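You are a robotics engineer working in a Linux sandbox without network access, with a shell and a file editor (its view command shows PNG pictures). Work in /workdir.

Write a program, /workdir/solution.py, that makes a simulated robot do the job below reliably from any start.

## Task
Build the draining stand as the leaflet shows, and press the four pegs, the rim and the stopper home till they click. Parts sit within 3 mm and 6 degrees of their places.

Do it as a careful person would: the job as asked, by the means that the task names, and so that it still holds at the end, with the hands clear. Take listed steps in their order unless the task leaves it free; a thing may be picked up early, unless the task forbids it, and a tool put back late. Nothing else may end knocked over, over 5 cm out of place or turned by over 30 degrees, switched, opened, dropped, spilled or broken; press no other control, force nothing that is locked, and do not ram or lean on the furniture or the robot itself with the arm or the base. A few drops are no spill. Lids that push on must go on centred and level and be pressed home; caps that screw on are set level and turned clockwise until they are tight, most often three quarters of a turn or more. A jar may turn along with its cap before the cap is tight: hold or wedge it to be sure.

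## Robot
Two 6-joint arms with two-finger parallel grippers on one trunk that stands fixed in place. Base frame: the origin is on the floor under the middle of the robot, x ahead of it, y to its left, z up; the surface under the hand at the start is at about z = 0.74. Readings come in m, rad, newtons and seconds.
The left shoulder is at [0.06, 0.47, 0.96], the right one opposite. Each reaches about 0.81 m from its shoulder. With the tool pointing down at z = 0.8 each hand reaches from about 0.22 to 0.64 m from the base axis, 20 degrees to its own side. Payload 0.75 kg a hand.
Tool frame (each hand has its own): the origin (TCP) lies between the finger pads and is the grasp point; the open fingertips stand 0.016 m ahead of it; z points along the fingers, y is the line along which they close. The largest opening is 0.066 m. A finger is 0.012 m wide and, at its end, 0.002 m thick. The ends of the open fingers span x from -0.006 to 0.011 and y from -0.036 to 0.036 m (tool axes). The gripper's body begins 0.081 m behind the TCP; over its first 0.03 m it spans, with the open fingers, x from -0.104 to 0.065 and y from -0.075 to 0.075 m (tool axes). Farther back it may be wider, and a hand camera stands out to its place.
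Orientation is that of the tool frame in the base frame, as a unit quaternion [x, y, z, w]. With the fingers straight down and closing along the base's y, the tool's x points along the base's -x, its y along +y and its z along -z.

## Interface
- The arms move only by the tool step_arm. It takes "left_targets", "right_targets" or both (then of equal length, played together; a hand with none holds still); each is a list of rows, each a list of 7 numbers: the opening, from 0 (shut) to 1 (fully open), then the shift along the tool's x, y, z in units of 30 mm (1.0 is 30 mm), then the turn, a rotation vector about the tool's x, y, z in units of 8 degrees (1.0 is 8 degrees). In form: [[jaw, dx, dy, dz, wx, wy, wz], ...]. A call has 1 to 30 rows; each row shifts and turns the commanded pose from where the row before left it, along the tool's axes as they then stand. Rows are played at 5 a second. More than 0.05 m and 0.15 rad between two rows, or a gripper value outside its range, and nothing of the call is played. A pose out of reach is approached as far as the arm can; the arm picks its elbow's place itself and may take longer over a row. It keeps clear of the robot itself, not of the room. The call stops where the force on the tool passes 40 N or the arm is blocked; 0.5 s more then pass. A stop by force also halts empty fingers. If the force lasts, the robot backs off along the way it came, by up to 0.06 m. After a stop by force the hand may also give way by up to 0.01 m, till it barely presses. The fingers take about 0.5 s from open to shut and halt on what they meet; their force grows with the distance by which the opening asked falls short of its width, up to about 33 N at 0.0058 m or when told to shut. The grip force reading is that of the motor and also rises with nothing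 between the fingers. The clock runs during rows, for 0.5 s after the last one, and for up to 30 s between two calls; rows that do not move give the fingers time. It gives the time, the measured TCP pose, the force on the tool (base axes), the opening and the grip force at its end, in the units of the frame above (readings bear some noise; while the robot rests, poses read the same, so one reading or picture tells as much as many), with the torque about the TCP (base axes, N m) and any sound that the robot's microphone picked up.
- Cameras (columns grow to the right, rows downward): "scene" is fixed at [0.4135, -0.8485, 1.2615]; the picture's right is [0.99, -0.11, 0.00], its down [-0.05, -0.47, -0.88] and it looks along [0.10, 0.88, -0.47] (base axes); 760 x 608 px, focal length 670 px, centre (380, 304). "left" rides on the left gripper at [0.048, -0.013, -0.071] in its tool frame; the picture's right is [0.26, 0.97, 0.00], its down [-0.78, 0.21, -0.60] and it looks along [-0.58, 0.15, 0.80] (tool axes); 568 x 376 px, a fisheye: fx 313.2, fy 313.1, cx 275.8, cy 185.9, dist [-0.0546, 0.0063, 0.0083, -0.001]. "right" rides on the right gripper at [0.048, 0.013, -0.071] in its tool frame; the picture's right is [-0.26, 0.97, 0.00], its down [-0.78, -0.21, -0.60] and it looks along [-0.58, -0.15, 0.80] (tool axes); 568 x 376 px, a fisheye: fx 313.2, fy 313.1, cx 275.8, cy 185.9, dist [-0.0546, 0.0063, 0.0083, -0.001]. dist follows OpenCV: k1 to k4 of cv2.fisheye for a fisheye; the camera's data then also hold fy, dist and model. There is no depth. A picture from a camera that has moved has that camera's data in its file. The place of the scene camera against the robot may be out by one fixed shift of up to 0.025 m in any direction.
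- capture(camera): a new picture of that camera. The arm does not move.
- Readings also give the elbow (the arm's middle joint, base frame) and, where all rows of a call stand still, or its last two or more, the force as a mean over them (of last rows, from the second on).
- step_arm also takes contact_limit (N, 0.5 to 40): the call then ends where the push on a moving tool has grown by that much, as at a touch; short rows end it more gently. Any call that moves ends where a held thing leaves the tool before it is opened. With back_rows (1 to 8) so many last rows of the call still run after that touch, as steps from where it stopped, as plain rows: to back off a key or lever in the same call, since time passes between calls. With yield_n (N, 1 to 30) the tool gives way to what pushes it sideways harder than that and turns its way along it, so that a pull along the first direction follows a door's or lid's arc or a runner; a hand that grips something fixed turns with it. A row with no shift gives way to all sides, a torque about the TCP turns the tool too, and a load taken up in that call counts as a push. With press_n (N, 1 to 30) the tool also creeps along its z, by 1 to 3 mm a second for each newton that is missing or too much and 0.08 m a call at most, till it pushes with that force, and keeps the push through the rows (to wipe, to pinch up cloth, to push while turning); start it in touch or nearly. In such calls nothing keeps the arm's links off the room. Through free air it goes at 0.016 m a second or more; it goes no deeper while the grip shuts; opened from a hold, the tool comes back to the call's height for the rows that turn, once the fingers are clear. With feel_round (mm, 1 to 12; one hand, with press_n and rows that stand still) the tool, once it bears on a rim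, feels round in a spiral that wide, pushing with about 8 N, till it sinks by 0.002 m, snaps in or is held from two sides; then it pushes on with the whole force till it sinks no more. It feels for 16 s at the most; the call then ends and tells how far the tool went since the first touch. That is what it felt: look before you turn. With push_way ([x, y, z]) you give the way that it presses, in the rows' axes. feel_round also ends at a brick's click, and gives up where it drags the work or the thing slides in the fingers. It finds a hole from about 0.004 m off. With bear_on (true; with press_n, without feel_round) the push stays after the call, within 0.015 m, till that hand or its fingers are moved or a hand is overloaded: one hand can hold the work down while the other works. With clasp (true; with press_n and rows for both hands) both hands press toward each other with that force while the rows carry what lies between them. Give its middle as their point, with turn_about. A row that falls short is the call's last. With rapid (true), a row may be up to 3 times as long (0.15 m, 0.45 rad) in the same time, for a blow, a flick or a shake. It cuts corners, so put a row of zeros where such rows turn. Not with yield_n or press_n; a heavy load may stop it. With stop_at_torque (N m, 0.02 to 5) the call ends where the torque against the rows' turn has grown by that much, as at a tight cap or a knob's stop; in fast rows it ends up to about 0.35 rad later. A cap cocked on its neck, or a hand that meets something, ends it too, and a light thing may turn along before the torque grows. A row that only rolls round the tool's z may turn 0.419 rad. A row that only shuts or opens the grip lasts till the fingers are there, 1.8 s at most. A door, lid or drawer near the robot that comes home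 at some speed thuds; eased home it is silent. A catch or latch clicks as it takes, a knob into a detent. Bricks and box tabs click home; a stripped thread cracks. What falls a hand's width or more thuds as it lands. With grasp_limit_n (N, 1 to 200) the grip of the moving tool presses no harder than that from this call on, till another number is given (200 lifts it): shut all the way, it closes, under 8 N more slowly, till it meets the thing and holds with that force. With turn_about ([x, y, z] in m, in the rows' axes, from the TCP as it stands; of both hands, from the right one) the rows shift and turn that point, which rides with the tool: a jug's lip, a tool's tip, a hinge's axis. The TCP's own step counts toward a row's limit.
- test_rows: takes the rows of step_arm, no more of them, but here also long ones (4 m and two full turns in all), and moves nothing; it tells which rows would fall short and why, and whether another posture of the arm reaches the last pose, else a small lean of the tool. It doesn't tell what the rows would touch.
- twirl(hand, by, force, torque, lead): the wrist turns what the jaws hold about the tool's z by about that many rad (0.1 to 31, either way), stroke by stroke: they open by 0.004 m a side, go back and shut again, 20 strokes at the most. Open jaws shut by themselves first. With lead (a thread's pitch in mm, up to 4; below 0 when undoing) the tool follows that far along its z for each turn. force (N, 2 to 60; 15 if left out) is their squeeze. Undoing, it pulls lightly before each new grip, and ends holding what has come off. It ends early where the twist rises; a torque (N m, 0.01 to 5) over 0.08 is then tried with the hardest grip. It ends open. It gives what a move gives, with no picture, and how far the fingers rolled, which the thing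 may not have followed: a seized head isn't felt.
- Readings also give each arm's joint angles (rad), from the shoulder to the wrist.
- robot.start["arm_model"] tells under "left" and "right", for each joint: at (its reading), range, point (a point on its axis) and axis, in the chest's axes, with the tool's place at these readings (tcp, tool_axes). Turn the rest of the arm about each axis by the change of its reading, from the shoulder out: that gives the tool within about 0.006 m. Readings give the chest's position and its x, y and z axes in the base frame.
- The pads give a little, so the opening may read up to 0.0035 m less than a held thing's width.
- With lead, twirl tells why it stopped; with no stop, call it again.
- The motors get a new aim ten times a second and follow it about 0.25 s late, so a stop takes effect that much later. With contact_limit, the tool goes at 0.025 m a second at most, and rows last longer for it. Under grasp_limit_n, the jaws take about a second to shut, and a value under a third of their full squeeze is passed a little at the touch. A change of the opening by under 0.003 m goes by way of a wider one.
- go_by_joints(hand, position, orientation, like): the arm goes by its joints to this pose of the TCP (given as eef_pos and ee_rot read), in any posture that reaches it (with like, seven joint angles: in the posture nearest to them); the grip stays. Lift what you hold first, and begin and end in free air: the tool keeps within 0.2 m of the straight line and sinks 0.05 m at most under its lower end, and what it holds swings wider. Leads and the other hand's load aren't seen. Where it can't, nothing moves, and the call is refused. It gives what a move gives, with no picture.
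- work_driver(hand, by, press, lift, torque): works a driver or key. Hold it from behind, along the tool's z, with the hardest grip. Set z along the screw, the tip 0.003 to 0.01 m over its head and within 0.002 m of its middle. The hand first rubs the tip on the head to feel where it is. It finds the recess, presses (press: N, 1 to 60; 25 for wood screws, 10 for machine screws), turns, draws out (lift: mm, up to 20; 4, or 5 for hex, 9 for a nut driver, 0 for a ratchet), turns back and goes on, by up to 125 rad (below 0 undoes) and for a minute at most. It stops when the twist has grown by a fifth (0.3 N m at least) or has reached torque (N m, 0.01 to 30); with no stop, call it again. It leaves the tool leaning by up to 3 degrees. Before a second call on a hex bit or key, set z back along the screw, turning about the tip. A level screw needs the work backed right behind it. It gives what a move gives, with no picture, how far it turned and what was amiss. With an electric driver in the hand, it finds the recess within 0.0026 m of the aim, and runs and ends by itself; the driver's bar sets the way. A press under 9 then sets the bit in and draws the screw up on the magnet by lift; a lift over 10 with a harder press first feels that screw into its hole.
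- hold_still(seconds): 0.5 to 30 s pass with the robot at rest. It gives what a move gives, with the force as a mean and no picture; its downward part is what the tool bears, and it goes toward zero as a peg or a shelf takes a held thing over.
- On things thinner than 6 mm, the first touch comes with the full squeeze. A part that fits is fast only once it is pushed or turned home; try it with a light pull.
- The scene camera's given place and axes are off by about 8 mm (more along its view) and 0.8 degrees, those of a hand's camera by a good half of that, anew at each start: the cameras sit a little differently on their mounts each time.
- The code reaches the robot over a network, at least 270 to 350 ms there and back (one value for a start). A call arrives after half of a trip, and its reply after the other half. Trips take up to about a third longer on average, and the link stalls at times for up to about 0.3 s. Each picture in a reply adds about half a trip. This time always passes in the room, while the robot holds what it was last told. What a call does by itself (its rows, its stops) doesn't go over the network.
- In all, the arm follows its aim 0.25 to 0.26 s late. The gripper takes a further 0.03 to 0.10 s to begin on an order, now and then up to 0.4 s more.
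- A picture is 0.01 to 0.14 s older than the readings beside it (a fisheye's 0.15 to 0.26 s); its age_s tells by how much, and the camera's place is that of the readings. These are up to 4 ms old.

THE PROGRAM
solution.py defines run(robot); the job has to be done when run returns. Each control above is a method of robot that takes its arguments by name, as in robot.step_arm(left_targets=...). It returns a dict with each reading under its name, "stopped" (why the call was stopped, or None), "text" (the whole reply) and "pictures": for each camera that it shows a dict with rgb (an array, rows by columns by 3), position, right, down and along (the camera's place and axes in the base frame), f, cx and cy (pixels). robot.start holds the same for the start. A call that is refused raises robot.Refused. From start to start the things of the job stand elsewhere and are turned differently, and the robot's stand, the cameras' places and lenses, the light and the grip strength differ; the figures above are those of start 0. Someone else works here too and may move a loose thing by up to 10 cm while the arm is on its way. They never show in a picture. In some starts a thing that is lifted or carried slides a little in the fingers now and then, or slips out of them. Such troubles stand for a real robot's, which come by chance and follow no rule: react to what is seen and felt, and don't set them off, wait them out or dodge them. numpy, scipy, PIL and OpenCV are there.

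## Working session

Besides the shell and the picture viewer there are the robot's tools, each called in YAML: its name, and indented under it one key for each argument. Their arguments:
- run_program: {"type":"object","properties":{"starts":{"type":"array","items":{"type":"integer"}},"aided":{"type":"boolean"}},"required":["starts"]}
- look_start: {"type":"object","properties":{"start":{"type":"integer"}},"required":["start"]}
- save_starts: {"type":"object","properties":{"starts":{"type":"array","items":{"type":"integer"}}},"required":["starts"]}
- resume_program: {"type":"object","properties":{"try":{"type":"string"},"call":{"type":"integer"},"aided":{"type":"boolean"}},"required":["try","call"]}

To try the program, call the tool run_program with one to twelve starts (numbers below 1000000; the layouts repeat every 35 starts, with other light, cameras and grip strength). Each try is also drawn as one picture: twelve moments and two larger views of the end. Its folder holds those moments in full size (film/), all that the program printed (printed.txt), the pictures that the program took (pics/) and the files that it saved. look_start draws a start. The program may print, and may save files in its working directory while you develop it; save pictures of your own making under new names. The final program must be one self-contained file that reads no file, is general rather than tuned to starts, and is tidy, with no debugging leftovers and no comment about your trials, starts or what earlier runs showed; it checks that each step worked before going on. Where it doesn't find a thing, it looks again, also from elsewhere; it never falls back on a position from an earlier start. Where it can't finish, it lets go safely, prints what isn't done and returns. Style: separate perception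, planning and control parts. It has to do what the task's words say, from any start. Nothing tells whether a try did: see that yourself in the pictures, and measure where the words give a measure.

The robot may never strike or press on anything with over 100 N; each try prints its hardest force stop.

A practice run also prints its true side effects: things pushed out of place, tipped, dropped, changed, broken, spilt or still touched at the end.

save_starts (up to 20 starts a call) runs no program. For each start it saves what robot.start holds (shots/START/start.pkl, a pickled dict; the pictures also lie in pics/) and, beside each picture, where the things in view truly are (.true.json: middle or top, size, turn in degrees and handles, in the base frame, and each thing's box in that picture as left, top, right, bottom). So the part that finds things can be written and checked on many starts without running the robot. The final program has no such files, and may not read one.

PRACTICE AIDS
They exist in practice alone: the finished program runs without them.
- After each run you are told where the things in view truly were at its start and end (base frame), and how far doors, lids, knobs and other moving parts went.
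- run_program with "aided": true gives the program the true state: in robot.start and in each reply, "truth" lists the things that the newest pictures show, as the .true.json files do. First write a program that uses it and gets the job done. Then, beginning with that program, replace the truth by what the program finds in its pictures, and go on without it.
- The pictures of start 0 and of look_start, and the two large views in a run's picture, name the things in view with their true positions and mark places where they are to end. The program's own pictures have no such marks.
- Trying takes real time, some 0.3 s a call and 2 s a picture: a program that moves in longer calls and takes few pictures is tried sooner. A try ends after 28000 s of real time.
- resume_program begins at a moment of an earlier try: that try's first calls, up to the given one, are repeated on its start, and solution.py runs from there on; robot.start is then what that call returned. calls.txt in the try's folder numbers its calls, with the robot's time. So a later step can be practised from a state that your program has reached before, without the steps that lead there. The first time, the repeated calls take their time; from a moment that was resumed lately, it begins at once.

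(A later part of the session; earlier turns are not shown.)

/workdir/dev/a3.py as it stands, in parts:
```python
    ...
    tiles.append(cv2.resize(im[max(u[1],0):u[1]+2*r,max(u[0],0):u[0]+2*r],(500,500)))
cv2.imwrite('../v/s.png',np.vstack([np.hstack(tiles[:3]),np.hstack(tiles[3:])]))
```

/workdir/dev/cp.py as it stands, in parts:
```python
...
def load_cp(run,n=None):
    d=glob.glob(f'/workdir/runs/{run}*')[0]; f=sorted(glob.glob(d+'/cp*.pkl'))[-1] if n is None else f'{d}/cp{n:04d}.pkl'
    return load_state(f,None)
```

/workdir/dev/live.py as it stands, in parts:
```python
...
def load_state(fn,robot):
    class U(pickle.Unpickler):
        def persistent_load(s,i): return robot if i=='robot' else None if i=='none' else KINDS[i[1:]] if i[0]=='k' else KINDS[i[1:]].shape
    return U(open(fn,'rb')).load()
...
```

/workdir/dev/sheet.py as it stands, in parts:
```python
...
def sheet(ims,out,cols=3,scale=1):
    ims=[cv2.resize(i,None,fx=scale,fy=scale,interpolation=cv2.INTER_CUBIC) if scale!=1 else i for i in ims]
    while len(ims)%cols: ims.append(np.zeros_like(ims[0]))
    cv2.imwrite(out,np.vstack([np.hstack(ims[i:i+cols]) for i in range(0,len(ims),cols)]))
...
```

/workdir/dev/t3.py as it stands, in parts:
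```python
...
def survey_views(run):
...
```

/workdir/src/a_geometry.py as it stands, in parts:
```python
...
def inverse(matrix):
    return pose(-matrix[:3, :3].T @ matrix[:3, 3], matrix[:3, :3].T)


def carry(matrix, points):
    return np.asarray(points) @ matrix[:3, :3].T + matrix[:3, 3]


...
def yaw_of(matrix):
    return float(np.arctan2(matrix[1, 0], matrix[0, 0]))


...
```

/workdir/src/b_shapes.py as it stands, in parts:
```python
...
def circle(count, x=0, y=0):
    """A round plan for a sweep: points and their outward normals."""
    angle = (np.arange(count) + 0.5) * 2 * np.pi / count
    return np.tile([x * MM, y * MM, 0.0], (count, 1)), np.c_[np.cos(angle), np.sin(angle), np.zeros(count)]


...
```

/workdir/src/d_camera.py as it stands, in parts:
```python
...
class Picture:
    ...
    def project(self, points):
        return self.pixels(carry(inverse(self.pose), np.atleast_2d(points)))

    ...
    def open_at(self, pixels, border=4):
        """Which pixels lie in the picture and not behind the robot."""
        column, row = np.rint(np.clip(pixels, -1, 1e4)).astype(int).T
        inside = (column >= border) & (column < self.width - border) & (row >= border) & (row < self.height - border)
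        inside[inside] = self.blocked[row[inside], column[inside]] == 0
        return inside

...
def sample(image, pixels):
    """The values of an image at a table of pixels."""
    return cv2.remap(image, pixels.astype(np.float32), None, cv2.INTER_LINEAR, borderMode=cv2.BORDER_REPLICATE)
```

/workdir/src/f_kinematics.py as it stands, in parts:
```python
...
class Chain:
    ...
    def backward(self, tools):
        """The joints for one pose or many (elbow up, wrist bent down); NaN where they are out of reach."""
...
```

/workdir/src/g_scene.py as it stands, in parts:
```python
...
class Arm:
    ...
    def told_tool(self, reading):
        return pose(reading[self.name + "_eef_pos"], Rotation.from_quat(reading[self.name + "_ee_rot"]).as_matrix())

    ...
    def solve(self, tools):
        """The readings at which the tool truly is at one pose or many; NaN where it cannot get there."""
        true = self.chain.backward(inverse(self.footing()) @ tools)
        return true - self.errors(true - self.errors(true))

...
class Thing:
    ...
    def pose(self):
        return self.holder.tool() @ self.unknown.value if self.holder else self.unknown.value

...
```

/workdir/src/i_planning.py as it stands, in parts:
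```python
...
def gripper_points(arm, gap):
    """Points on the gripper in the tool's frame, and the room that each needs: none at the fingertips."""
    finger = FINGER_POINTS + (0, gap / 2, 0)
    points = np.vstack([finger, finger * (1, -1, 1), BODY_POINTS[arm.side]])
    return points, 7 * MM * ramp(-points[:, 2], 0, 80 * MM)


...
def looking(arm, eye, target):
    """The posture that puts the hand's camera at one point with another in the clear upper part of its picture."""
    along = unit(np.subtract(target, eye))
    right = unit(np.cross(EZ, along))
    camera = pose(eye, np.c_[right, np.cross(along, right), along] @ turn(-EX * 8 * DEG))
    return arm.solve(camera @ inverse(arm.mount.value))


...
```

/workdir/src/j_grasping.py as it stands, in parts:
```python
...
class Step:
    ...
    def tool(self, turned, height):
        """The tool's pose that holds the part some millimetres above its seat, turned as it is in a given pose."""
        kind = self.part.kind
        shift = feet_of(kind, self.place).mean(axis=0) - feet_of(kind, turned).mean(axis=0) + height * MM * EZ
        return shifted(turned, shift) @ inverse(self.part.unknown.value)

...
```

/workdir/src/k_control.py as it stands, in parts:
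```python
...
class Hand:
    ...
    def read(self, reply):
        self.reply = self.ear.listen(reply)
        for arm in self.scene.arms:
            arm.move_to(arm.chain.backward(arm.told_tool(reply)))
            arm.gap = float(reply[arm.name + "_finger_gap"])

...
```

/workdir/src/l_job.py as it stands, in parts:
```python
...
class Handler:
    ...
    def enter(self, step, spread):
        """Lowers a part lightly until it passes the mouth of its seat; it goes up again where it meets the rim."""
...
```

```bash
cd /workdir/runs/013_start69; ls | head -30; ls film | head -20; grep -n "SETBACK" say.txt | cut -c1-200 | head -60; cat ../../dev/lg.py; cat ../../dev/live.py
```

```text
calls.txt
cp0034.pkl
cp0081.pkl
cp0124.pkl
cp0146.pkl
cp0167.pkl
cp0188.pkl
cp0205.pkl
cp0223.pkl
cp0401.pkl
cp0443.pkl
cp1141.pkl
film
film.png
log.pkl
obs.pkl
ov
pics
printed.txt
say.txt
solution.py
trail.txt
00_0s.png
01_52s.png
02_145s.png
03_265s.png
04_417s.png
05_647s.png
06_940s.png
07_1163s.png
08_1433s.png
09_1866s.png
10_2296s.png
11_2737s.png
39:91 SETBACK the rail slipped out of the fingers
43:102 SETBACK the rail lies otherwise than it seemed
129:232 SETBACK the hoop slipped out of the fingers
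132:292 SETBACK the left arm was stopped in row 15 (left hand): the force on the tool passed its limit at 46 N (the readings are from after the stop); the commanded pose is now the measured one
136:370 SETBACK the hoop cannot be found
182:453 SETBACK the sleeve slipped out of the fingers
186:531 SETBACK the sleeve cannot be found
189:588 SETBACK the left arm was stopped in row 9 (left hand): the force on the tool passed its limit at 45 N (the readings are from after the stop); the commanded pose is now the measured one
191:614 SETBACK the left arm was stopped in row 17 (left hand): the force on the tool passed its limit at 40 N (the readings are from after the stop); the commanded pose is now the measured one
195:690 SETBACK the sleeve cannot be found
199:767 SETBACK the sleeve cannot be found
203:846 SETBACK the sleeve cannot be found
206:904 SETBACK the left arm was stopped in row 9 (left hand): the force on the tool passed its limit at 42 N (the readings are from after the stop); the commanded pose is now the measured one
208:931 SETBACK the left arm was stopped in row 18 (left hand): the force on the tool passed its limit at 40 N (the readings are from after the stop); the commanded pose is now the measured one
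212:1003 SETBACK the sleeve cannot be found
215:1062 SETBACK the left arm was stopped in row 14 (left hand): the force on the tool passed its limit at 57 N (the readings are from after the stop); the commanded pose is now the measured one
219:1139 SETBACK the sleeve cannot be found
"""lg.py RUN 89-91,232: what the log holds at some calls"""
from live import *
d=glob.glob(f'/workdir/runs/{sys.argv[1]}*')[0]; log=rec.read(d+'/log.pkl'); base=int(os.environ.get('B',0))
for part in sys.argv[2].split(','):
    a,b=(part.split('-')*2)[:2] if '-' in part else (part,part)
    for n in range(int(a),int(b)+1):
        nm,kw,r=log[n-base]
        if nm!='step_arm': print(n,nm,kw.get('camera'),r.get('heard','')); continue
        s='left' if 'left_targets' in kw else 'right'
        print(n,s,len(kw[s+'_targets']),'rows t',round(r['time_s'],1),'pos',np.array(r[s+'_eef_pos'])*1e3,'gap',round(r[s+'_finger_gap']*1e3,1),'grip',r[s+'_grasp_force'],'F',r[s+'_contact_force'],'J',np.array(r[s+'_joint angles'])[[0,1,3,4,5,6]],r.get('heard',''),(r['stopped'] or '')[:90])
"""development wrapper: logs replies, draws overlays, keeps checkpoints; RESUME names a checkpoint file"""
import os; os.environ['OMP_NUM_THREADS']=os.environ['OPENBLAS_NUM_THREADS']='1'
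from vis import *
import rec,traceback,io
KINDS={k.name:k for k in (MAT,HOOP_HOLDER,PEG_HOLDER,BASE,RAIL,BAR,HOOP,PEG,GRID,SLEEVE,RIM,STOPPER)}
class P(pickle.Pickler):
    def persistent_id(s,o):
        if isinstance(o,Kind): return 'k'+o.name
        if isinstance(o,Shape): return next(('s'+k.name for k in KINDS.values() if k.shape is o),None)
        if isinstance(o,(rec.Rec,rec.Replay)): return 'robot'
        if isinstance(o,Blobs): return 'none'
def load_state(fn,robot):
    class U(pickle.Unpickler):
        def persistent_load(s,i): return robot if i=='robot' else None if i=='none' else KINDS[i[1:]] if i[0]=='k' else KINDS[i[1:]].shape
    return U(open(fn,'rb')).load()
def go(robot,resume=None,base=0,job=None,out='.',save=True):
    R=robot if isinstance(robot,rec.Replay) else rec.Rec(robot); say=open(out+'/say.txt','w',buffering=1); os.makedirs(out+'/ov',exist_ok=True); t0=time.time(); c0=time.process_time(); obs=open(out+'/obs.pkl','wb')
    def on(name,*a):
        n=R.n+base
        if name=='say': print(n,a[0],file=say)
        elif name=='observed' and a[0].surveyed:
            S,v=a; fits=v.fits
            if not hasattr(v,'n'): v.n=n-(1 if R.last==[v.arm.name,S.other(v.arm).name] else 0)
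            cv2.imwrite(f'{out}/ov/{v.n:04d}{v.arm.name[0]}.jpg',draw(v.picture,fits,1.5,f'{v.n} {v.arm.name}'),[1,85])
            pickle.dump(dict(n=v.n-base,arm=v.arm.name,cam=v.picture.pose,blocked=np.packbits(v.picture.blocked),things=[(t.kind.name,t.found,t.pose,t.holder and t.holder.name,t.rests_on is S.base,f.agreement if f else None,f.found if f else 0,f.share if f else 0) for t in S.things for f in [fits.get(t)]]),obs); obs.flush()
            last[v.arm.name]=fits
        elif name=='checkpoint':
            print(n,'== checkpoint',a[1].kind.name if a[1] else '',f'real {time.time()-t0:.0f} cpu {time.process_time()-c0:.0f}',file=say)
            if save: P(open(f'{out}/cp{n:04d}.pkl','wb')).dump(a[0])
        elif name=='held':
            b,t,seen=a; f=last[t.holder.name].get(t); print(n,f'   held {f.agreement if f else -1:.2f} gap {t.holder.gap*1e3:.1f}',file=say)
        elif name=='report':
            b,st,tag=a; e=st.errors(); arm=st.part.holder; ag=' '.join(f'{k[0]}{f[st.part].agreement:.2f}' for k,f in last.items() if f.get(st.part)) if tag[:4] in('over','left') else ''
            print(n,f'   {tag}: miss {e[0]*1e3:.2f} h {e[1]*1e3:.1f} tilt {e[2]/DEG:.1f} {ag}',(f'F {np.array(b.hands[arm].reply[arm.name+"_contact_force"])} gap {arm.gap*1e3:.1f}' if arm else ''),file=say)
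        elif name=='found': print(n,'   found',a[1].kind.name,round(a[2],2),a[1].middle*1e3,f'T{angle_between(a[1].pose[:3,2],EZ)/DEG:.0f}',file=say)
        elif name=='tracked': trail.write(f'{n} tracked {a[1].kind.name} {a[2]:.0f} {a[3]:.2f}\n')
        elif name=='trail': trail.write(f'{n} {a[0].arm.name} odd {a[1]:.1f} {a[2]*1e3}\n')
    last={}; trail=open(out+'/trail.txt','w',buffering=1)
    HOOKS[:]=[on]
    B=load_state(resume,R) if resume else Builder(R)
    try: (job or Builder.work)(B)
    except rec.End: pass
    except Exception: print(traceback.format_exc()[-1500:],file=say); print('CRASH',R.n+base,traceback.format_exc()[-200:])
    on('checkpoint',B,None)
    return B
```

```bash
cd /workdir/dev; python lg.py 013_start69 289-292,585-588,611-614,1059-1062 | cut -c1-250
```

```text
289 capture left 
290 left 14 rows t 674.1 pos [273.  479.8 998.6] gap 65.8 grip 0.0 F [4.2, -0.7, 2.8] J [-0.07 -0.48  2.24  0.03  1.36 -0.26]  
291 capture left 
292 left 19 rows t 678.3 pos [346.  546.7 998. ] gap 65.8 grip 0.0 F [7.5, 1.9, 4.8] J [-0.38 -0.14  1.95  0.18  1.41 -1.72]  stopped in row 15 (left hand): the force on the tool passed its limit at 46 N (the reading
585 capture left 
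586 left 11 rows t 1401.8 pos [300.4 528.6 997.7] gap 65.9 grip 0.1 F [8.1, 3.0, 3.7] J [-0.27 -0.33  2.12  0.04  1.38 -0.81]  
587 capture left 
588 left 14 rows t 1405.0 pos [333.9 550.  998.8] gap 65.9 grip 0.0 F [-0.3, -5.4, -1.0] J [-0.41 -0.17  1.98  0.18  1.42 -1.62]  stopped in row 9 (left hand): the force on the tool passed its limit at 45 N (the readings
611 capture left 
612 left 13 rows t 1465.4 pos [325.8 482.6 992.1] gap 65.9 grip 0.0 F [8.9, 1.4, 3.0] J [-0.07 -0.19  2.01  0.03  1.45 -0.26]  
613 capture left 
614 left 19 rows t 1470.1 pos [370. 544. 992.] gap 65.9 grip 0.1 F [-1.2, -1.9, -1.7] J [-0.33 -0.06  1.88  0.15  1.4  -1.96]  stopped in row 17 (left hand): the force on the tool passed its limit at 40 N (the reading
1059 capture left 
1060 left 10 rows t 2542.6 pos [346.8 493.6 992.6] gap 65.9 grip 0.2 F [10.5, 1.2, 2.1] J [-0.08 -0.07  1.9   0.    1.52 -0.39]  
1061 capture left 
1062 left 18 rows t 2546.6 pos [ 343.1  545.1 1002.2] gap 65.9 grip 0.0 F [-3.5, -2.2, -0.7] J [-0.41 -0.13  1.94  0.22  1.45 -1.67]  stopped in row 14 (left hand): the force on the tool passed its limit at 57 N (the reading
```

View /workdir/runs/013_start69/film/08_1433s.png

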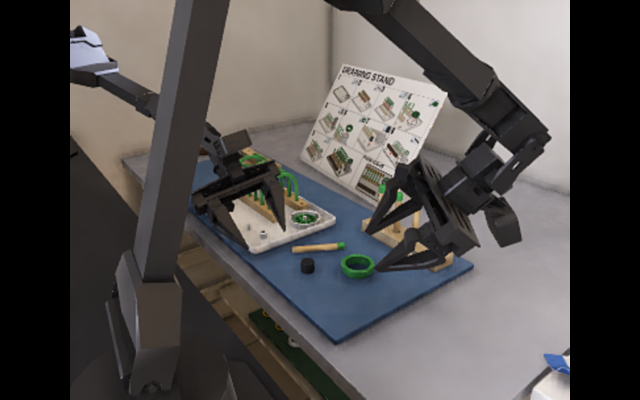

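```bash
cd /workdir; ls runs/013_start69/pics | head -8; ls shots | head -50; cat mont.py | head -30
```

```text
000_left.json
000_left.png
000_right.json
000_right.png
000_scene.json
000_scene.png
004_left.json
004_left.png
0
1
10
11
12
13
14
15
16
17
18
19
2
20
21
22
23
24
25
26
27
28
29
3
30
31
32
33
34
4
5
6
7
8
9
import pickle, numpy as np, cv2, sys
def load(s): return pickle.load(open(f'shots/{s}/start.pkl','rb'))
for k in range(0,35,6):
    ims=[]
    for s in range(k,k+6):
        try: im=load(s)['pictures']['scene']['rgb'][:,:,::-1].copy()
        except: im=np.zeros((608,760,3),np.uint8)
        cv2.putText(im,str(s),(10,40),0,1.2,(0,0,255),2); ims.append(im)
    m=np.vstack([np.hstack(ims[:3]),np.hstack(ims[3:])])
    cv2.imwrite(f'v/m{k}.png',m)
```

```bash
cd /workdir; python -c "
import cv2,numpy as np,glob
ims=[cv2.imread(f'runs/{r}/pics/000_scene.png') for r in ('013_start69','013_start64','013_start77','013_start52')]
cv2.imwrite('v/s.png',np.vstack([np.hstack(ims[:2]),np.hstack(ims[2:])]))"
```

```text
(no output)
```

View /workdir/v/s.png

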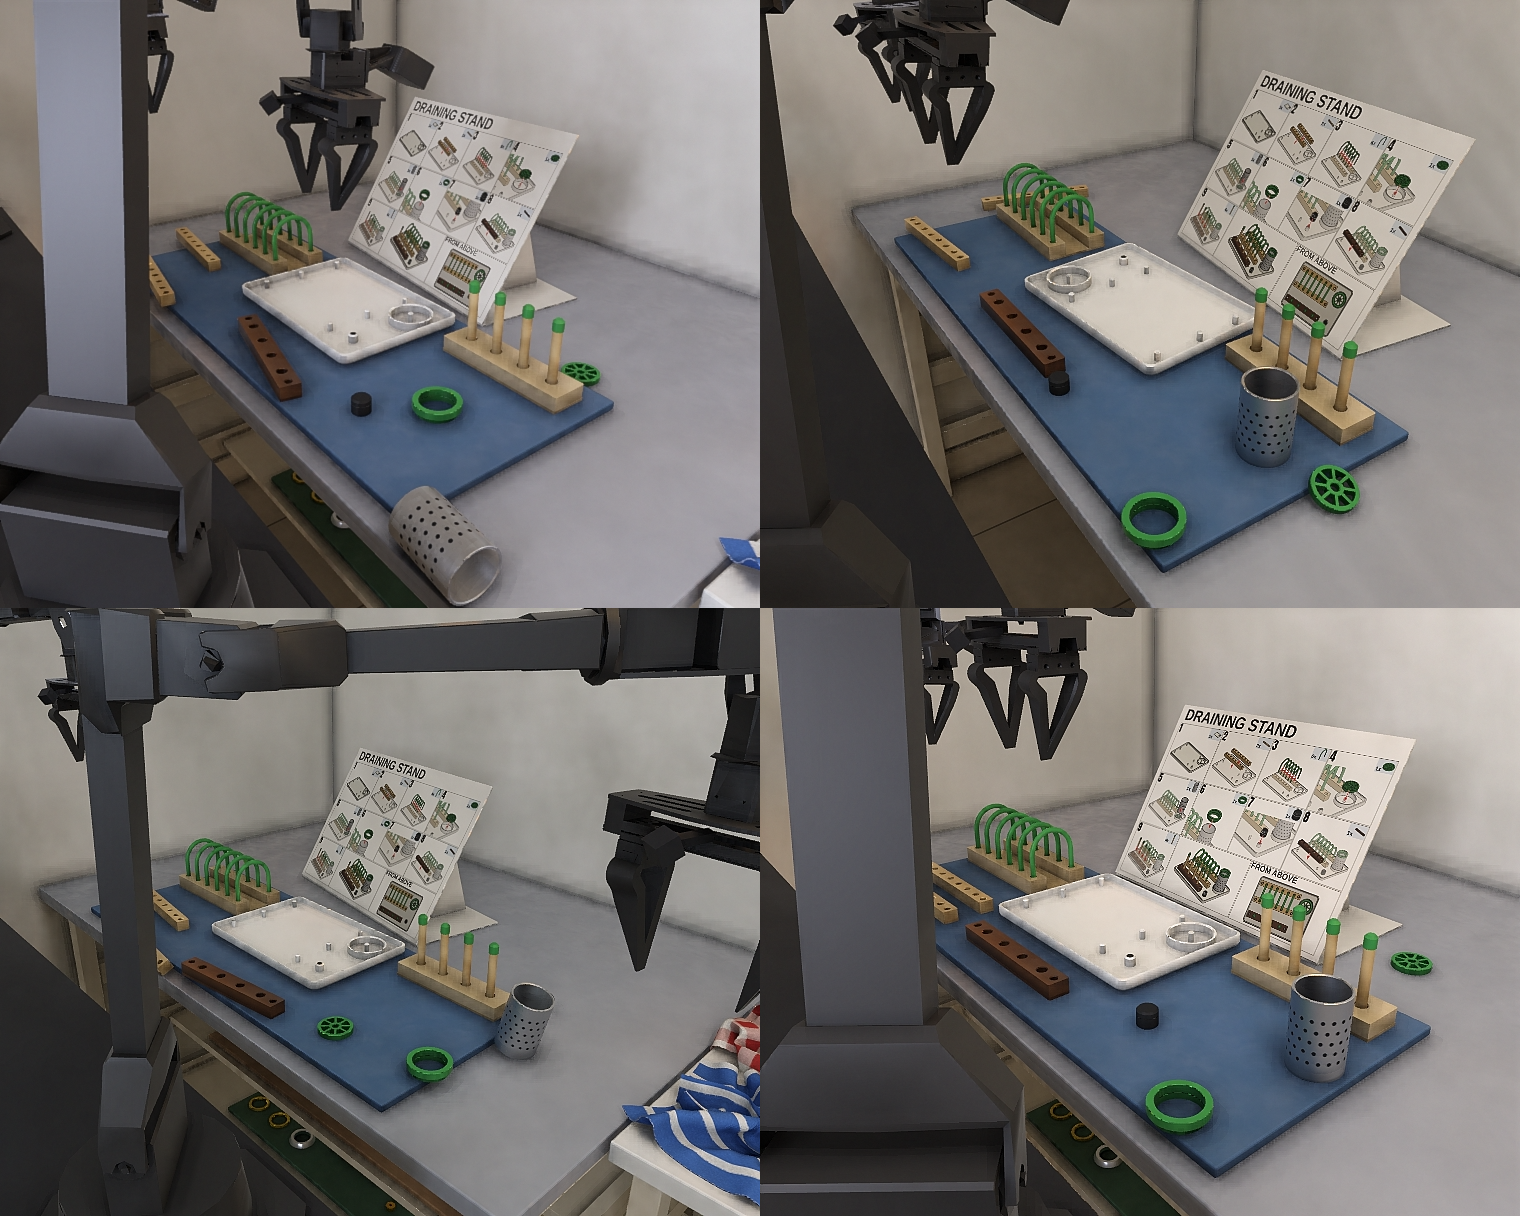

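```bash
cd /workdir/dev; cat t6.py t3.py | head -90; cat vis.py; cat cp.py; cat rec.py; ls /tmp/S_* | head -30
```

```text
"""plans a whole build offline from a recorded survey, with things teleported"""
from t3 import *
for s in sys.argv[1:]:
    S,V,truth=survey_views(s); calibrate(S,V)
    for t in[S.bar,*S.rails,S.sleeve,S.rim,S.grid,S.stopper]: find_loose(S,t,V)
    for v in V: S.observe([v])
    S.surveyed=True
    from live import P
    P(open(f'/tmp/S_{s}.pkl','wb')).dump(S)
from vis import *
from rec import *
import json
def survey_views(run):
    R=Replay(f'/workdir/runs/{run}/log.pkl'); S=Scene(R.start); H=Hand(R,S,S.left,Ear()); V=[]; truth={}
    for nm,kw,rep in R.log[1:]:
        if nm=='capture':
            a=S.left if kw['camera']=='left' else S.right; V.append(S.view(a,unpack(rep)['pictures'][a.name]))
            for t in rep.get('truth') or []: truth[(t['name'],tuple(np.round(t['centre'],3)))]=t
            if len(V)==16: break
        else: H.read(rep)
    return S,V,list(truth.values())
NAME={'base':'draining base','rail':'plate rail','peg bar':'peg bar','hoop':'plate hoop','peg':'glass peg','grid':'drain grid','sleeve':'cutlery sleeve','rim':'sleeve rim','stopper':'stopper'}
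def compare(t,truth):
    c=[x for x in truth if NAME.get(t.kind.name,'?') in x['name']]
    if not c: return f'at {t.middle*1e3} T{angle_between(t.pose[:3,2],EZ)/DEG:.0f}'
    x=min(c,key=lambda x:norm(t.middle-x['centre'])); return f"{np.round((t.middle-x['centre'])*1e3).astype(int)} T{angle_between(t.pose[:3,2],EZ)/DEG:.0f}/{x['tilt']}"
if __name__=='__main__':
  for s in sys.argv[1:]:
    S,V,truth=survey_views(f'009_start{s}' if '_' not in s else s); t0=time.time(); seen={}; sc={}
    HOOKS[:]=[lambda n,*a: sc.__setitem__(a[1],a[2]) if n=='found' else None]
    ag=calibrate(S,V); t1=time.time()
    for t in[S.bar,*S.rails,S.sleeve,S.rim,S.grid,S.stopper]: find_loose(S,t,V)
    t2=time.time()
    for v in V: S.observe([v])
    print(s,f'agree {ag:.2f} time {t1-t0:.0f}+{t2-t1:.0f} yaw {yaw_of(S.base.pose)/DEG:.1f}','base',compare(S.base,truth),'hoop',compare(S.hoops[0],truth),'peg',compare(S.pegs[0],truth))
    print('   ',' | '.join(f'{t.kind.name} {sc[t]:.2f} {compare(t,truth) if t.found else "LOST"}' for t in sc))
    sheet([draw(v.picture,v.fits) for v in V],f'../v/sv{s}.png',4)
import sys; sys.path[:0]=['/workdir/src','/workdir/dev']
import pickle,time,glob,os
import importlib
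globals().update({k:v for k,v in vars(importlib.import_module(os.path.basename(sorted(glob.glob('/workdir/src/[a-z]_*.py'))[-1])[:-3])).items() if not k.startswith('__')})
from sheet import sheet
from plot import plot
np.set_printoptions(precision=2,suppress=True,linewidth=200)
def load(run):
    log=pickle.load(open(f'/workdir/runs/{run}/log.pkl','rb')); return [e for e in log if e[0]=='pic']
def start_of(s): return pickle.load(open(f'/workdir/shots/{s%35}/start.pkl','rb'))
def draw(p,fits,s=1,text='',names=True):
    im=cv2.resize(np.ascontiguousarray(p.rgb[:,:,::-1]).astype(np.uint8),None,fx=s,fy=s,interpolation=cv2.INTER_CUBIC)
    cv2.drawContours(im,cv2.findContours(cv2.resize(p.blocked,None,fx=s,fy=s,interpolation=0),cv2.RETR_LIST,1)[0],-1,(120,60,60))
    for t,f in fits.items():
        if not f: continue
        for u,h in zip(f.overlay.pixels,f.hits):
            cv2.circle(im,tuple(np.rint(((u+.5)*s-.5)*8).astype(int)),int(2+2*s),(0,255,255) if h>.05 else (0,0,255),-1,cv2.LINE_AA,3)
        if names: cv2.putText(im,f'{f.agreement:.2f}',tuple((f.overlay.pixels.mean(0)*s).astype(int)),0,.4,(255,0,255) if convincing(f) else (0,0,255),1)
    cv2.putText(im,text,(4,im.shape[0]-6),0,.5,(0,0,255),1)
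    return im
from live import *
def load_cp(run,n=None):
    d=glob.glob(f'/workdir/runs/{run}*')[0]; f=sorted(glob.glob(d+'/cp*.pkl'))[-1] if n is None else f'{d}/cp{n:04d}.pkl'
    return load_state(f,None)
import pickle,cv2,numpy as np,os
class Rec:
    """wraps the robot, logs every reply (pictures as png bytes)"""
    def __init__(s,robot,name='log.pkl'):
        s.r=robot; s.Refused=robot.Refused; s.start=robot.start; s.f=open(name,'wb'); s.n=0; s.last=[]; s.put('start',{},robot.start)
    def put(s,name,kw,rep):
        rep=dict(rep)
        if rep.get('pictures'): rep['pictures']={k:dict(v,rgb=cv2.imencode('.png',np.asarray(v['rgb']),[cv2.IMWRITE_PNG_COMPRESSION,1])[1]) for k,v in rep['pictures'].items()}
        pickle.dump((name,kw,rep),s.f); s.f.flush()
    def __getattr__(s,name):
        if name.startswith('__'): raise AttributeError(name)
        def call(**kw):
            s.n+=1; s.last=s.last[-1:]+[kw.get('camera')]
            try: rep=getattr(s.r,name)(**kw)
            except s.Refused as e: pickle.dump((name,kw,{'refused':str(e)}),s.f); raise
            s.put(name,kw,rep); return rep
        return call
def read(path):
    f=open(path,'rb'); out=[]
    while True:
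        try: out.append(pickle.load(f))
        except EOFError: return out
def unpack(rep):
    rep=dict(rep)
    if rep.get('pictures'): rep['pictures']={k:dict(v,rgb=cv2.imdecode(v['rgb'],1)) for k,v in rep['pictures'].items()}
    return rep
class End(BaseException): pass
class Replay:
    class Refused(Exception): pass
    def __init__(s,path,upto=None):
        s.log=read(path); s.start=unpack(s.log[0][2]); s.n=0; s.last=[]; s.upto=upto or len(s.log)-1
    def __getattr__(s,name):
        if name.startswith('__'): raise AttributeError(name)
        def call(**kw):
            if s.n>=s.upto: raise End()
            s.n+=1; s.last=s.last[-1:]+[kw.get('camera')]; nm,k,rep=s.log[s.n]
            if nm!=name: print('replay diverged at',s.n,nm,name); raise End()
            if 'refused' in rep: raise s.Refused(rep['refused'])
            return unpack(rep)
        return call
/tmp/S_009_start0.pkl
/tmp/S_009_start15.pkl
/tmp/S_009_start17.pkl
/tmp/S_009_start20.pkl
/tmp/S_009_start21.pkl
/tmp/S_009_start24.pkl
/tmp/S_009_start28.pkl
/tmp/S_009_start29.pkl
/tmp/S_009_start33.pkl
/tmp/S_009_start34.pkl
/tmp/S_009_start6.pkl
/tmp/S_009_start7.pkl
/tmp/S_012_start70.pkl
/tmp/S_012_start77.pkl
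/tmp/S_012_start78.pkl
/tmp/S_012_start99.pkl
```

```bash
cd /workdir/dev; cat > w1.py <<'E'
from t3 import *
from live import load_state
ims=[]
for s in sys.argv[1:]:
    S0,V,_=survey_views(s); S=load_state(f'/tmp/S_{s}.pkl',None)
    X,Y=np.meshgrid(np.arange(0.1,1.0,0.002),np.arange(0.35,0.85,0.002),indexing='ij')
    P=np.stack([X,Y,0*X+.74],-1); tot=0;cnt=1e-9
    for v in V[4:8]:
        v.arm=S.left; v.postures={S.left:v.postures[S0.left],S.right:v.postures[S0.right]}; S.enter(v)
        px=v.picture.project(P.reshape(-1,3)); ok=v.picture.open_at(px).reshape(X.shape)
        im=sample(v.picture.rgb.astype(np.float32),px.reshape(X.shape+(2,))); tot=tot+im*ok[...,None]; cnt=cnt+ok[...,None]
    im=np.ascontiguousarray((tot/cnt).astype(np.uint8)[::-1,::-1,::-1])
    for y in (.5,.6,.7,.8): c=int((0.85-y)/.002); cv2.line(im,(c,0),(c,20),(0,0,255)); cv2.line(im,(c,400),(c,450),(0,0,255)); cv2.putText(im,str(y),(c,30),0,.4,(0,0,255))
    for x in (.2,.3,.4): r=int((1-x)/.002); cv2.line(im,(0,r),(20,r),(0,0,255))
    e=carry(S.mat.pose,(0,.398,0)); c=int((0.85-e[1]-.2)/.002); cv2.line(im,(c,200),(c,260),(0,255,0))
    cv2.putText(im,f'{s} {S.mat.pose[0,3]:.2f} {S.mat.pose[1,3]:.2f}',(5,60),0,.45,(255,0,0)); ims.append(im)
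sheet(ims,'../v/s.png',4)
E
python w1.py 009_start0 009_start15 009_start17 009_start20 009_start21 009_start34 009_start6 009_start7
```

```text
(no output)
```

View /workdir/v/s.png

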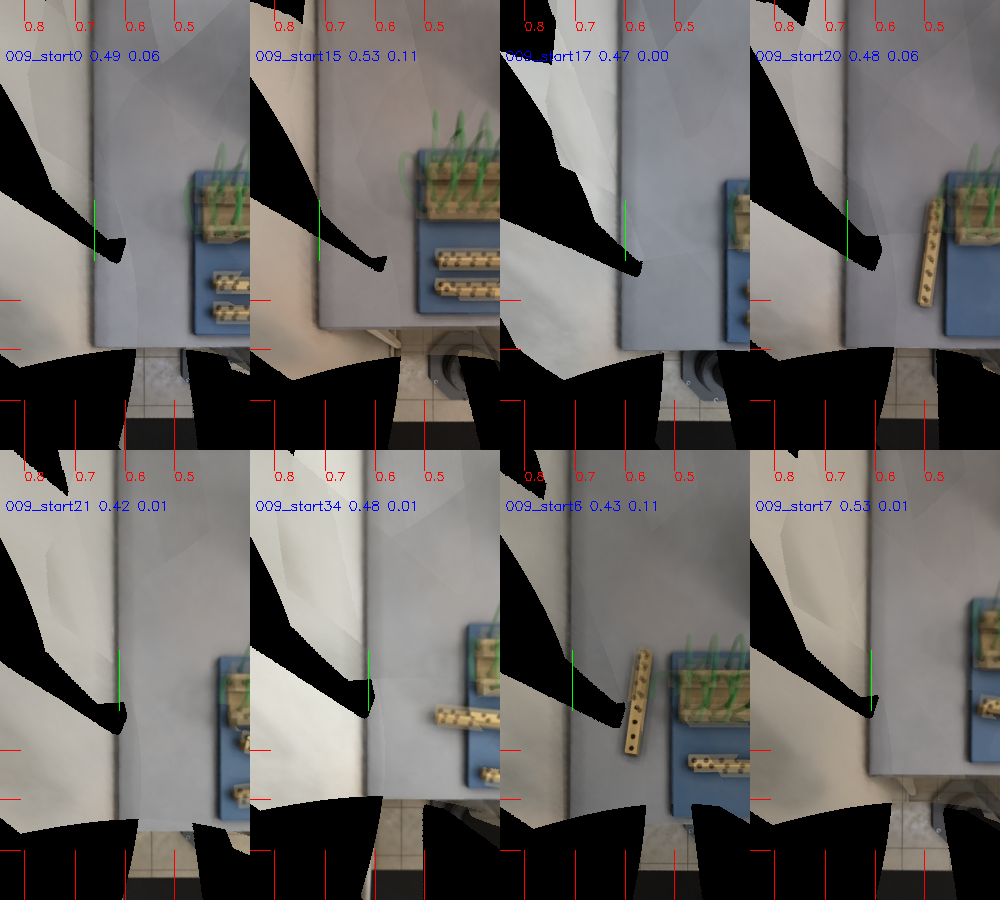

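```bash
cd /workdir/dev; cat > w2.py <<'E'
from cp import *
B=load_cp('013_start69'); S=B.scene; a=S.left
log=rec.read('/workdir/runs/013_start69/log.pkl')
pts,_=gripper_points(a,OPENING)
print('mat',S.mat.pose[:3,3],yaw_of(S.mat.pose)/DEG)
for n in (292,588,614,904,931,1062):
    j=a.chain.backward(a.told_tool(log[n][2])); p=carry(inverse(S.mat.pose),carry(a.tool(j),pts)); k=np.argmax(p[:,1]); print(n,p[k]*1e3,pts[k]*1e3)
for eye,t in SURVEY:
    j=looking(a,np.array(eye),np.r_[t,MAT_TOP]); p=carry(a.tool(j),pts); print(eye,p[:,1].max()*1e3,j)
js=[looking(a,np.array(eye),np.r_[t,MAT_TOP]) for eye,t in SURVEY]
for u,v in zip(js,js[1:]): print(max(carry(a.tool(j),pts)[:,1].max() for j in np.linspace(u,v,20)))
j=a.solve(pose((0.27, 0.46, 1.02), DOWNWARD)); print('park',carry(a.tool(j),pts)[:,1].max())
E
python w2.py
```

```text
mat [0.48 0.01 0.75] -0.1327410406241634
292 [-155.68  610.53  311.92] [ 65.  -4. -80.]
588 [-134.1   611.69  434.91] [  32.   32. -200.]
614 [-130.57  609.65  307.85] [ 65. -24. -80.]
904 [-149.89  610.79  312.41] [ 65.  -4. -80.]
931 [-113.69  610.69  309.74] [ 65. -24. -80.]
1062 [-120.71  615.52  433.92] [  32.   32. -200.]
(0.36, 0.17, 1.1) 211.86995464151542 [ 0.76  0.36  1.15  0.01  1.61 -0.08]
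(0.43, 0.25, 1.05) 276.9155200680518 [ 0.55  0.35  1.33  0.08  1.4  -0.76]
(0.26, 0.13, 1.06) 170.68670272464686 [0.99 0.27 1.43 0.02 1.49 0.15]
(0.27, 0.31, 1.06) 377.2329078182724 [ 0.57 -0.13  1.94  0.04  1.42  0.15]
(0.46, 0.34, 1.07) 407.8849946028714 [ 0.29  0.35  1.27  0.02  1.5  -0.12]
(0.48, 0.56, 1.05) 585.65027965405 [-0.15  0.33  1.36  0.07  1.46 -1.24]
(0.27, 0.5, 1.06) 573.5318073997456 [-0.12 -0.3   2.1   0.02  1.41 -0.4 ]
(0.38, 0.6, 1.05) 627.3888780258147 [-0.29 -0.04  1.86  0.07  1.37 -2.03]
0.2769155200680518
0.2769155200680518
0.3772329078182724
0.4078849946028714
0.58565027965405
0.58565027965405
0.6273888780258148
park 0.5320000029403
```

```bash
cd /workdir/dev; cat > w3.py <<'E'
from t3 import *
from live import load_state
ims=[]
for s in sys.argv[1:]:
    S0,V,_=survey_views(s); S=load_state(f'/tmp/S_{s}.pkl',None)
    for v in (V[13],V[14]):
        v.arm=S.right; v.postures={S.left:v.postures[S0.left],S.right:v.postures[S0.right]}; S.enter(v)
        im=np.ascontiguousarray(v.picture.rgb[:,:,::-1])
        for y,z,c in ((-.6,-.012,(0,0,255)),(-.6,.1,(0,255,0))):
            for u in v.picture.project(carry(S.mat.pose,np.c_[np.arange(-.18,.5,.01),np.full(68,y),np.full(68,z)])): cv2.circle(im,tuple(u.astype(int)),1,c)
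        ims.append(im)
sheet(ims,'../v/s.png',2)
E
python w3.py 009_start15 009_start34
```

```text
(no output)
```

View /workdir/v/s.png

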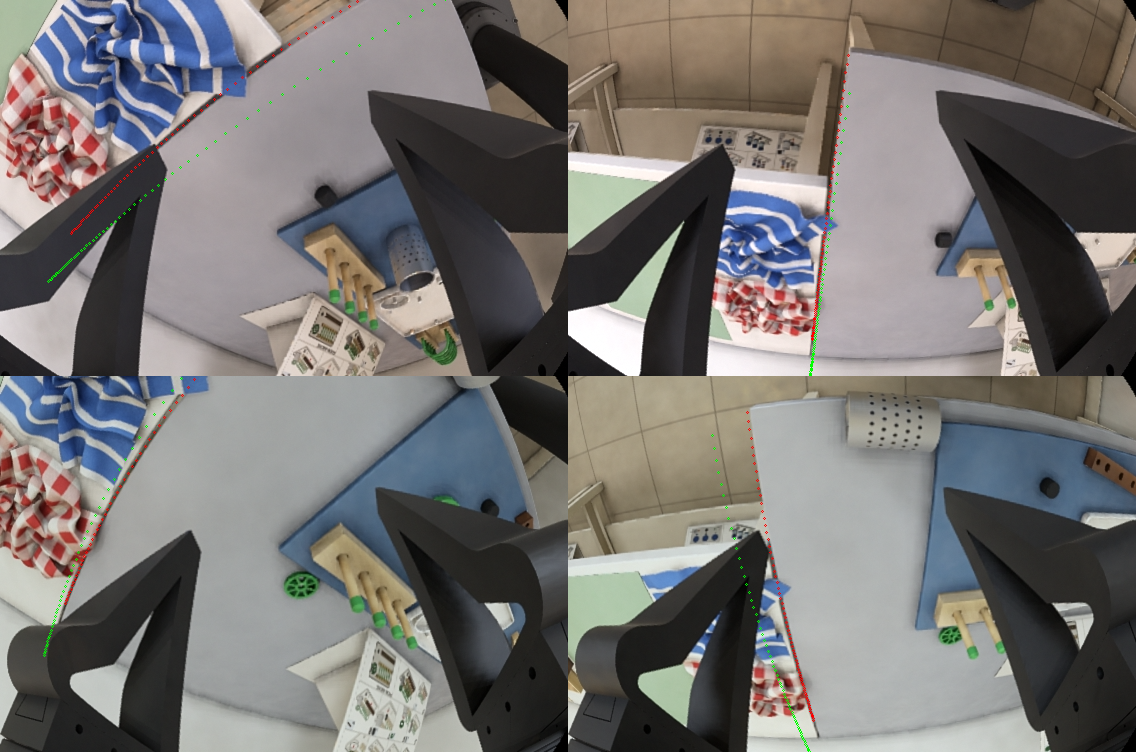

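```bash
cd /workdir; cp -r src old/src_013; cd dev; cat ed.py; cat t7.py; cat par.sh; grep -n "EASEL" ../src/*.py | cut -c1-200
```

```text
def sub(f,a,b,n=1):
    f='/workdir/src/'+f+('' if f.endswith('.py') else '.py'); s=open(f).read(); assert a in s,(f,a); assert n!=1 or s.count(a)==1,(f,a,s.count(a)); open(f,'w').write(s.replace(a,b))
def between(f,a,b,new):
    f='/workdir/src/'+f+('' if f.endswith('.py') else '.py'); s=open(f).read(); i=s.index(a); k=s.index(b,i+1) if b else len(s); open(f,'w').write(s[:i]+new+s[k:])
"""plans a whole build offline from a stored scene, with things teleported"""
from live import *
class FakeHandler:
    def __init__(s,S,out): s.S,s.out=S,out
    def put_aside(s,t,g,pl): s.out.append(f'<{t.kind.name[:5]} {g.arm.name[0]}{g.cost:.1f} to {pl[0,3]*1e3:.0f},{pl[1,3]*1e3:.0f}>'); t.expect(pl,scatter(1e-4,1e-4))
    def take(s,t,g): s.out.append(f'{t.kind.name[:3]} {g.arm.name[0]}{g.cost:.1f}')
    def haul(s,leg):
        S=s.S; g=haul_grasp(S,leg); s.out.append(f'[{leg[0]*1e3:.0f},{leg[1]*1e3:.0f} '+(f'{g.arm.name[0]}{g.cost:.1f}]' if g else 'NONE]')); S.shake(S.stand(),0*np.eye(6),pose(leg))
def plan_all(S,name):
    B=Builder.__new__(Builder); B.scene=S; B.stretches=leaflet(S); t0=time.time(); out=[]; B.handler=FakeHandler(S,out)
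    for a in S.arms: a.joints=a.solve(pose((0.27, 0.46 * a.side, 1.02), DOWNWARD))
    for stretch in B.stretches:
        try: B.bring_base(stretch,0)
        except Setback as e: out.append(f'FAIL({e})')
        for st in stretch:
            try: B.fetch(st)
            except Setback as e: out.append(f'FAIL({st.part.kind.name})')
            st.part.expect(st.place,scatter(1e-4,1e-4)); st.part.rests_on=S.base
    print(name[4:],f'{time.time()-t0:.0f}s',' '.join(out),flush=True)
if __name__=='__main__':
  for s in sys.argv[1:]: plan_all(load_state(f'/tmp/S_{s}.pkl',None),s)
# par.sh script args...: runs a script on two halves of the arguments
s=$1; shift; export OMP_NUM_THREADS=1 OPENBLAS_NUM_THREADS=1
A=$(printf '%s\n' "$@" | awk 'NR%2==0'); B=$(printf '%s\n' "$@" | awk 'NR%2==1')
python $s $A > /tmp/a.txt 2>&1 & python $s $B > /tmp/b.txt 2>&1; wait; cat /tmp/a.txt /tmp/b.txt | cut -c1-${W:-250}
../src/c_parts.py:163:EASEL = Shape([], [Block(150, 215, -12, 70, 365), Block(130, 215, -12, 290, 385)])
../src/h_finding.py:126:            for shape, place in scene.bodies(scene.mat, None if by_spots else scene.base, *unsure) + [(EASEL, scene.mat.pose)]:
../src/i_planning.py:63:            self.obstacles.append((EASEL, scene.mat.pose))
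../src/j_grasping.py:210:    bodies = scene.bodies(thing, scene.mat) + [(EASEL, mat)] + lanes(scene, np.zeros(3))
```

```bash
cd /workdir/runs; grep -n "grip\|shift\|aside\|SETB\|MOVED" 013_start64/say.txt | head -30 | cut -c1-160; grep -n -A28 "checkpoint stopper" 013_start77/say.txt | cut -c1-160 | head -50
```

```text
10:34 base shift [-115.09    0.      0.  ]
11:34  aside peg bar to [ 463.06 -462.56  740.  ] yaw 0
12:34  grip peg bar right cost 0.1 (0, 0, 11.0) lean 10 gap 45
14:40    gripped 27.7 of 28
16:50  aside stopper to [ 340.74 -186.35  752.  ] yaw 0
17:50  grip stopper right cost 0.0 (0, 0, 12) lean 0 gap 41
19:55    gripped 22.7 of 24
21:64  grip base right cost 0.6 (0, 97.5, 12.5) lean 20 gap 21
23:69    gripped 3.8 of 4
25:74  grip rail left cost 0.6 (0, 0, 10.0) lean 30 gap 39
27:79    gripped 21.3 of 22
40:95  aside rail to [345.17 263.27 752.  ] yaw 90
41:95  grip rail left cost 1.3 (14, 0, 10.0) lean 0 gap 39
43:101    gripped 21.5 of 22
45:110  grip rail left cost 0.3 (0, 0, 10.0) lean 20 gap 39
47:115    gripped 21.0 of 22
57:129  grip hoop left cost 2.4 (-35, 0, 50) lean 45 gap 25
58:132    MOVED hoop holder [-0.84 -2.66  0.03  0.   -0.   -0.01] 256 0.66 -> 332 0.86
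59:134 SETBACK the left arm was stopped in row 6 (left hand): the force on the tool passed its limit at 40 N (the readings are from after the stop); the command
60:135  grip hoop left cost 2.4 (-35, 0, 50) lean 45 gap 25
61:137    MOVED hoop holder [ 1.1  -0.65  0.05  0.01 -0.   -0.19] 301 0.76 -> 337 0.87
63:140    gripped 8.2 of 8
65:143 SETBACK the hoop slipped out of the fingers
70:220 SETBACK the hoop cannot be found
74:298 SETBACK the hoop cannot be found
78:374 SETBACK the hoop cannot be found
82:450 SETBACK the hoop cannot be found
84:474 SETBACK the left arm was stopped in row 16 (left hand): the force on the tool passed its limit at 40 N (the readings are from after the stop); the comman
86:498 SETBACK the left arm was stopped in row 14 (left hand): the force on the tool passed its limit at 40 N (the readings are from after the stop); the comman
90:574 SETBACK the hoop cannot be found
198:317 == checkpoint stopper real 810 cpu 96
199-317  direct None staged 2.6371899162580337
200-317  aside stopper to [ 495.2  -269.43  764.  ] yaw -120
201-317  grip stopper right cost 1.4 (0, 0, 12) lean 25 gap 33
202-321    settle [0.39 0.74 0.2 ]
203-322    gripped 22.8 of 24
204-324    held 1.00 gap 22.8
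205-331  grip stopper right cost 1.0 (0, 0, 12) lean 45 gap 41
206-335    settle [0.78 1.68 1.02]
207-336    settle [-0.35 -1.08 -1.36]
208-337    gripped 22.6 of 24
209-339    held 0.71 gap 22.6
210-342    watch 0.00 -> 0.36
211-345    over ['base', 'stopper']: miss 4.28 h 25.7 tilt 0.1 l0.83 r1.00 F [ 4.9  7.9 -2. ] gap 23.1
212-346    settle [-1.93  0.71 -0.73]
213-347    settle [-1.06  0.26 -0.62]
214-348    settle [-0.63 -0.62 -1.61]
215-348    aligned: miss 0.88 h 15.4 tilt 0.1  F [ 1.9  7.2 -1.3] gap 23.1
216-349    pecked: miss 1.49 h 13.1 tilt 0.6  F [-4.8 -9.2  3.7] gap 23.1
217-351    settle [ 0.37 -0.79  0.03]
218-352    settle [-0.15 -1.66  0.67]
219-353    settle [-0.43 -0.78 -0.69]
220-353    aligned: miss 0.89 h 16.3 tilt 0.1  F [-4.4 -9.1  2. ] gap 23.1
221-354    pecked: miss 1.19 h 13.1 tilt 0.6  F [-0.8  0.3  5.7] gap 23.1
222-356    settle [ 0.43 -0.04 -2.7 ]
223-357    settle [ 0.23 -0.57 -2.17]
224-358    settle [-0.52 -1.67 -1.31]
225-358    aligned: miss 1.75 h 15.7 tilt 0.5  F [-1.8 -3.4 -3.5] gap 23.1
226-359    pecked: miss 1.51 h 13.3 tilt 0.5  F [1.  4.4 3.9] gap 23.1
```

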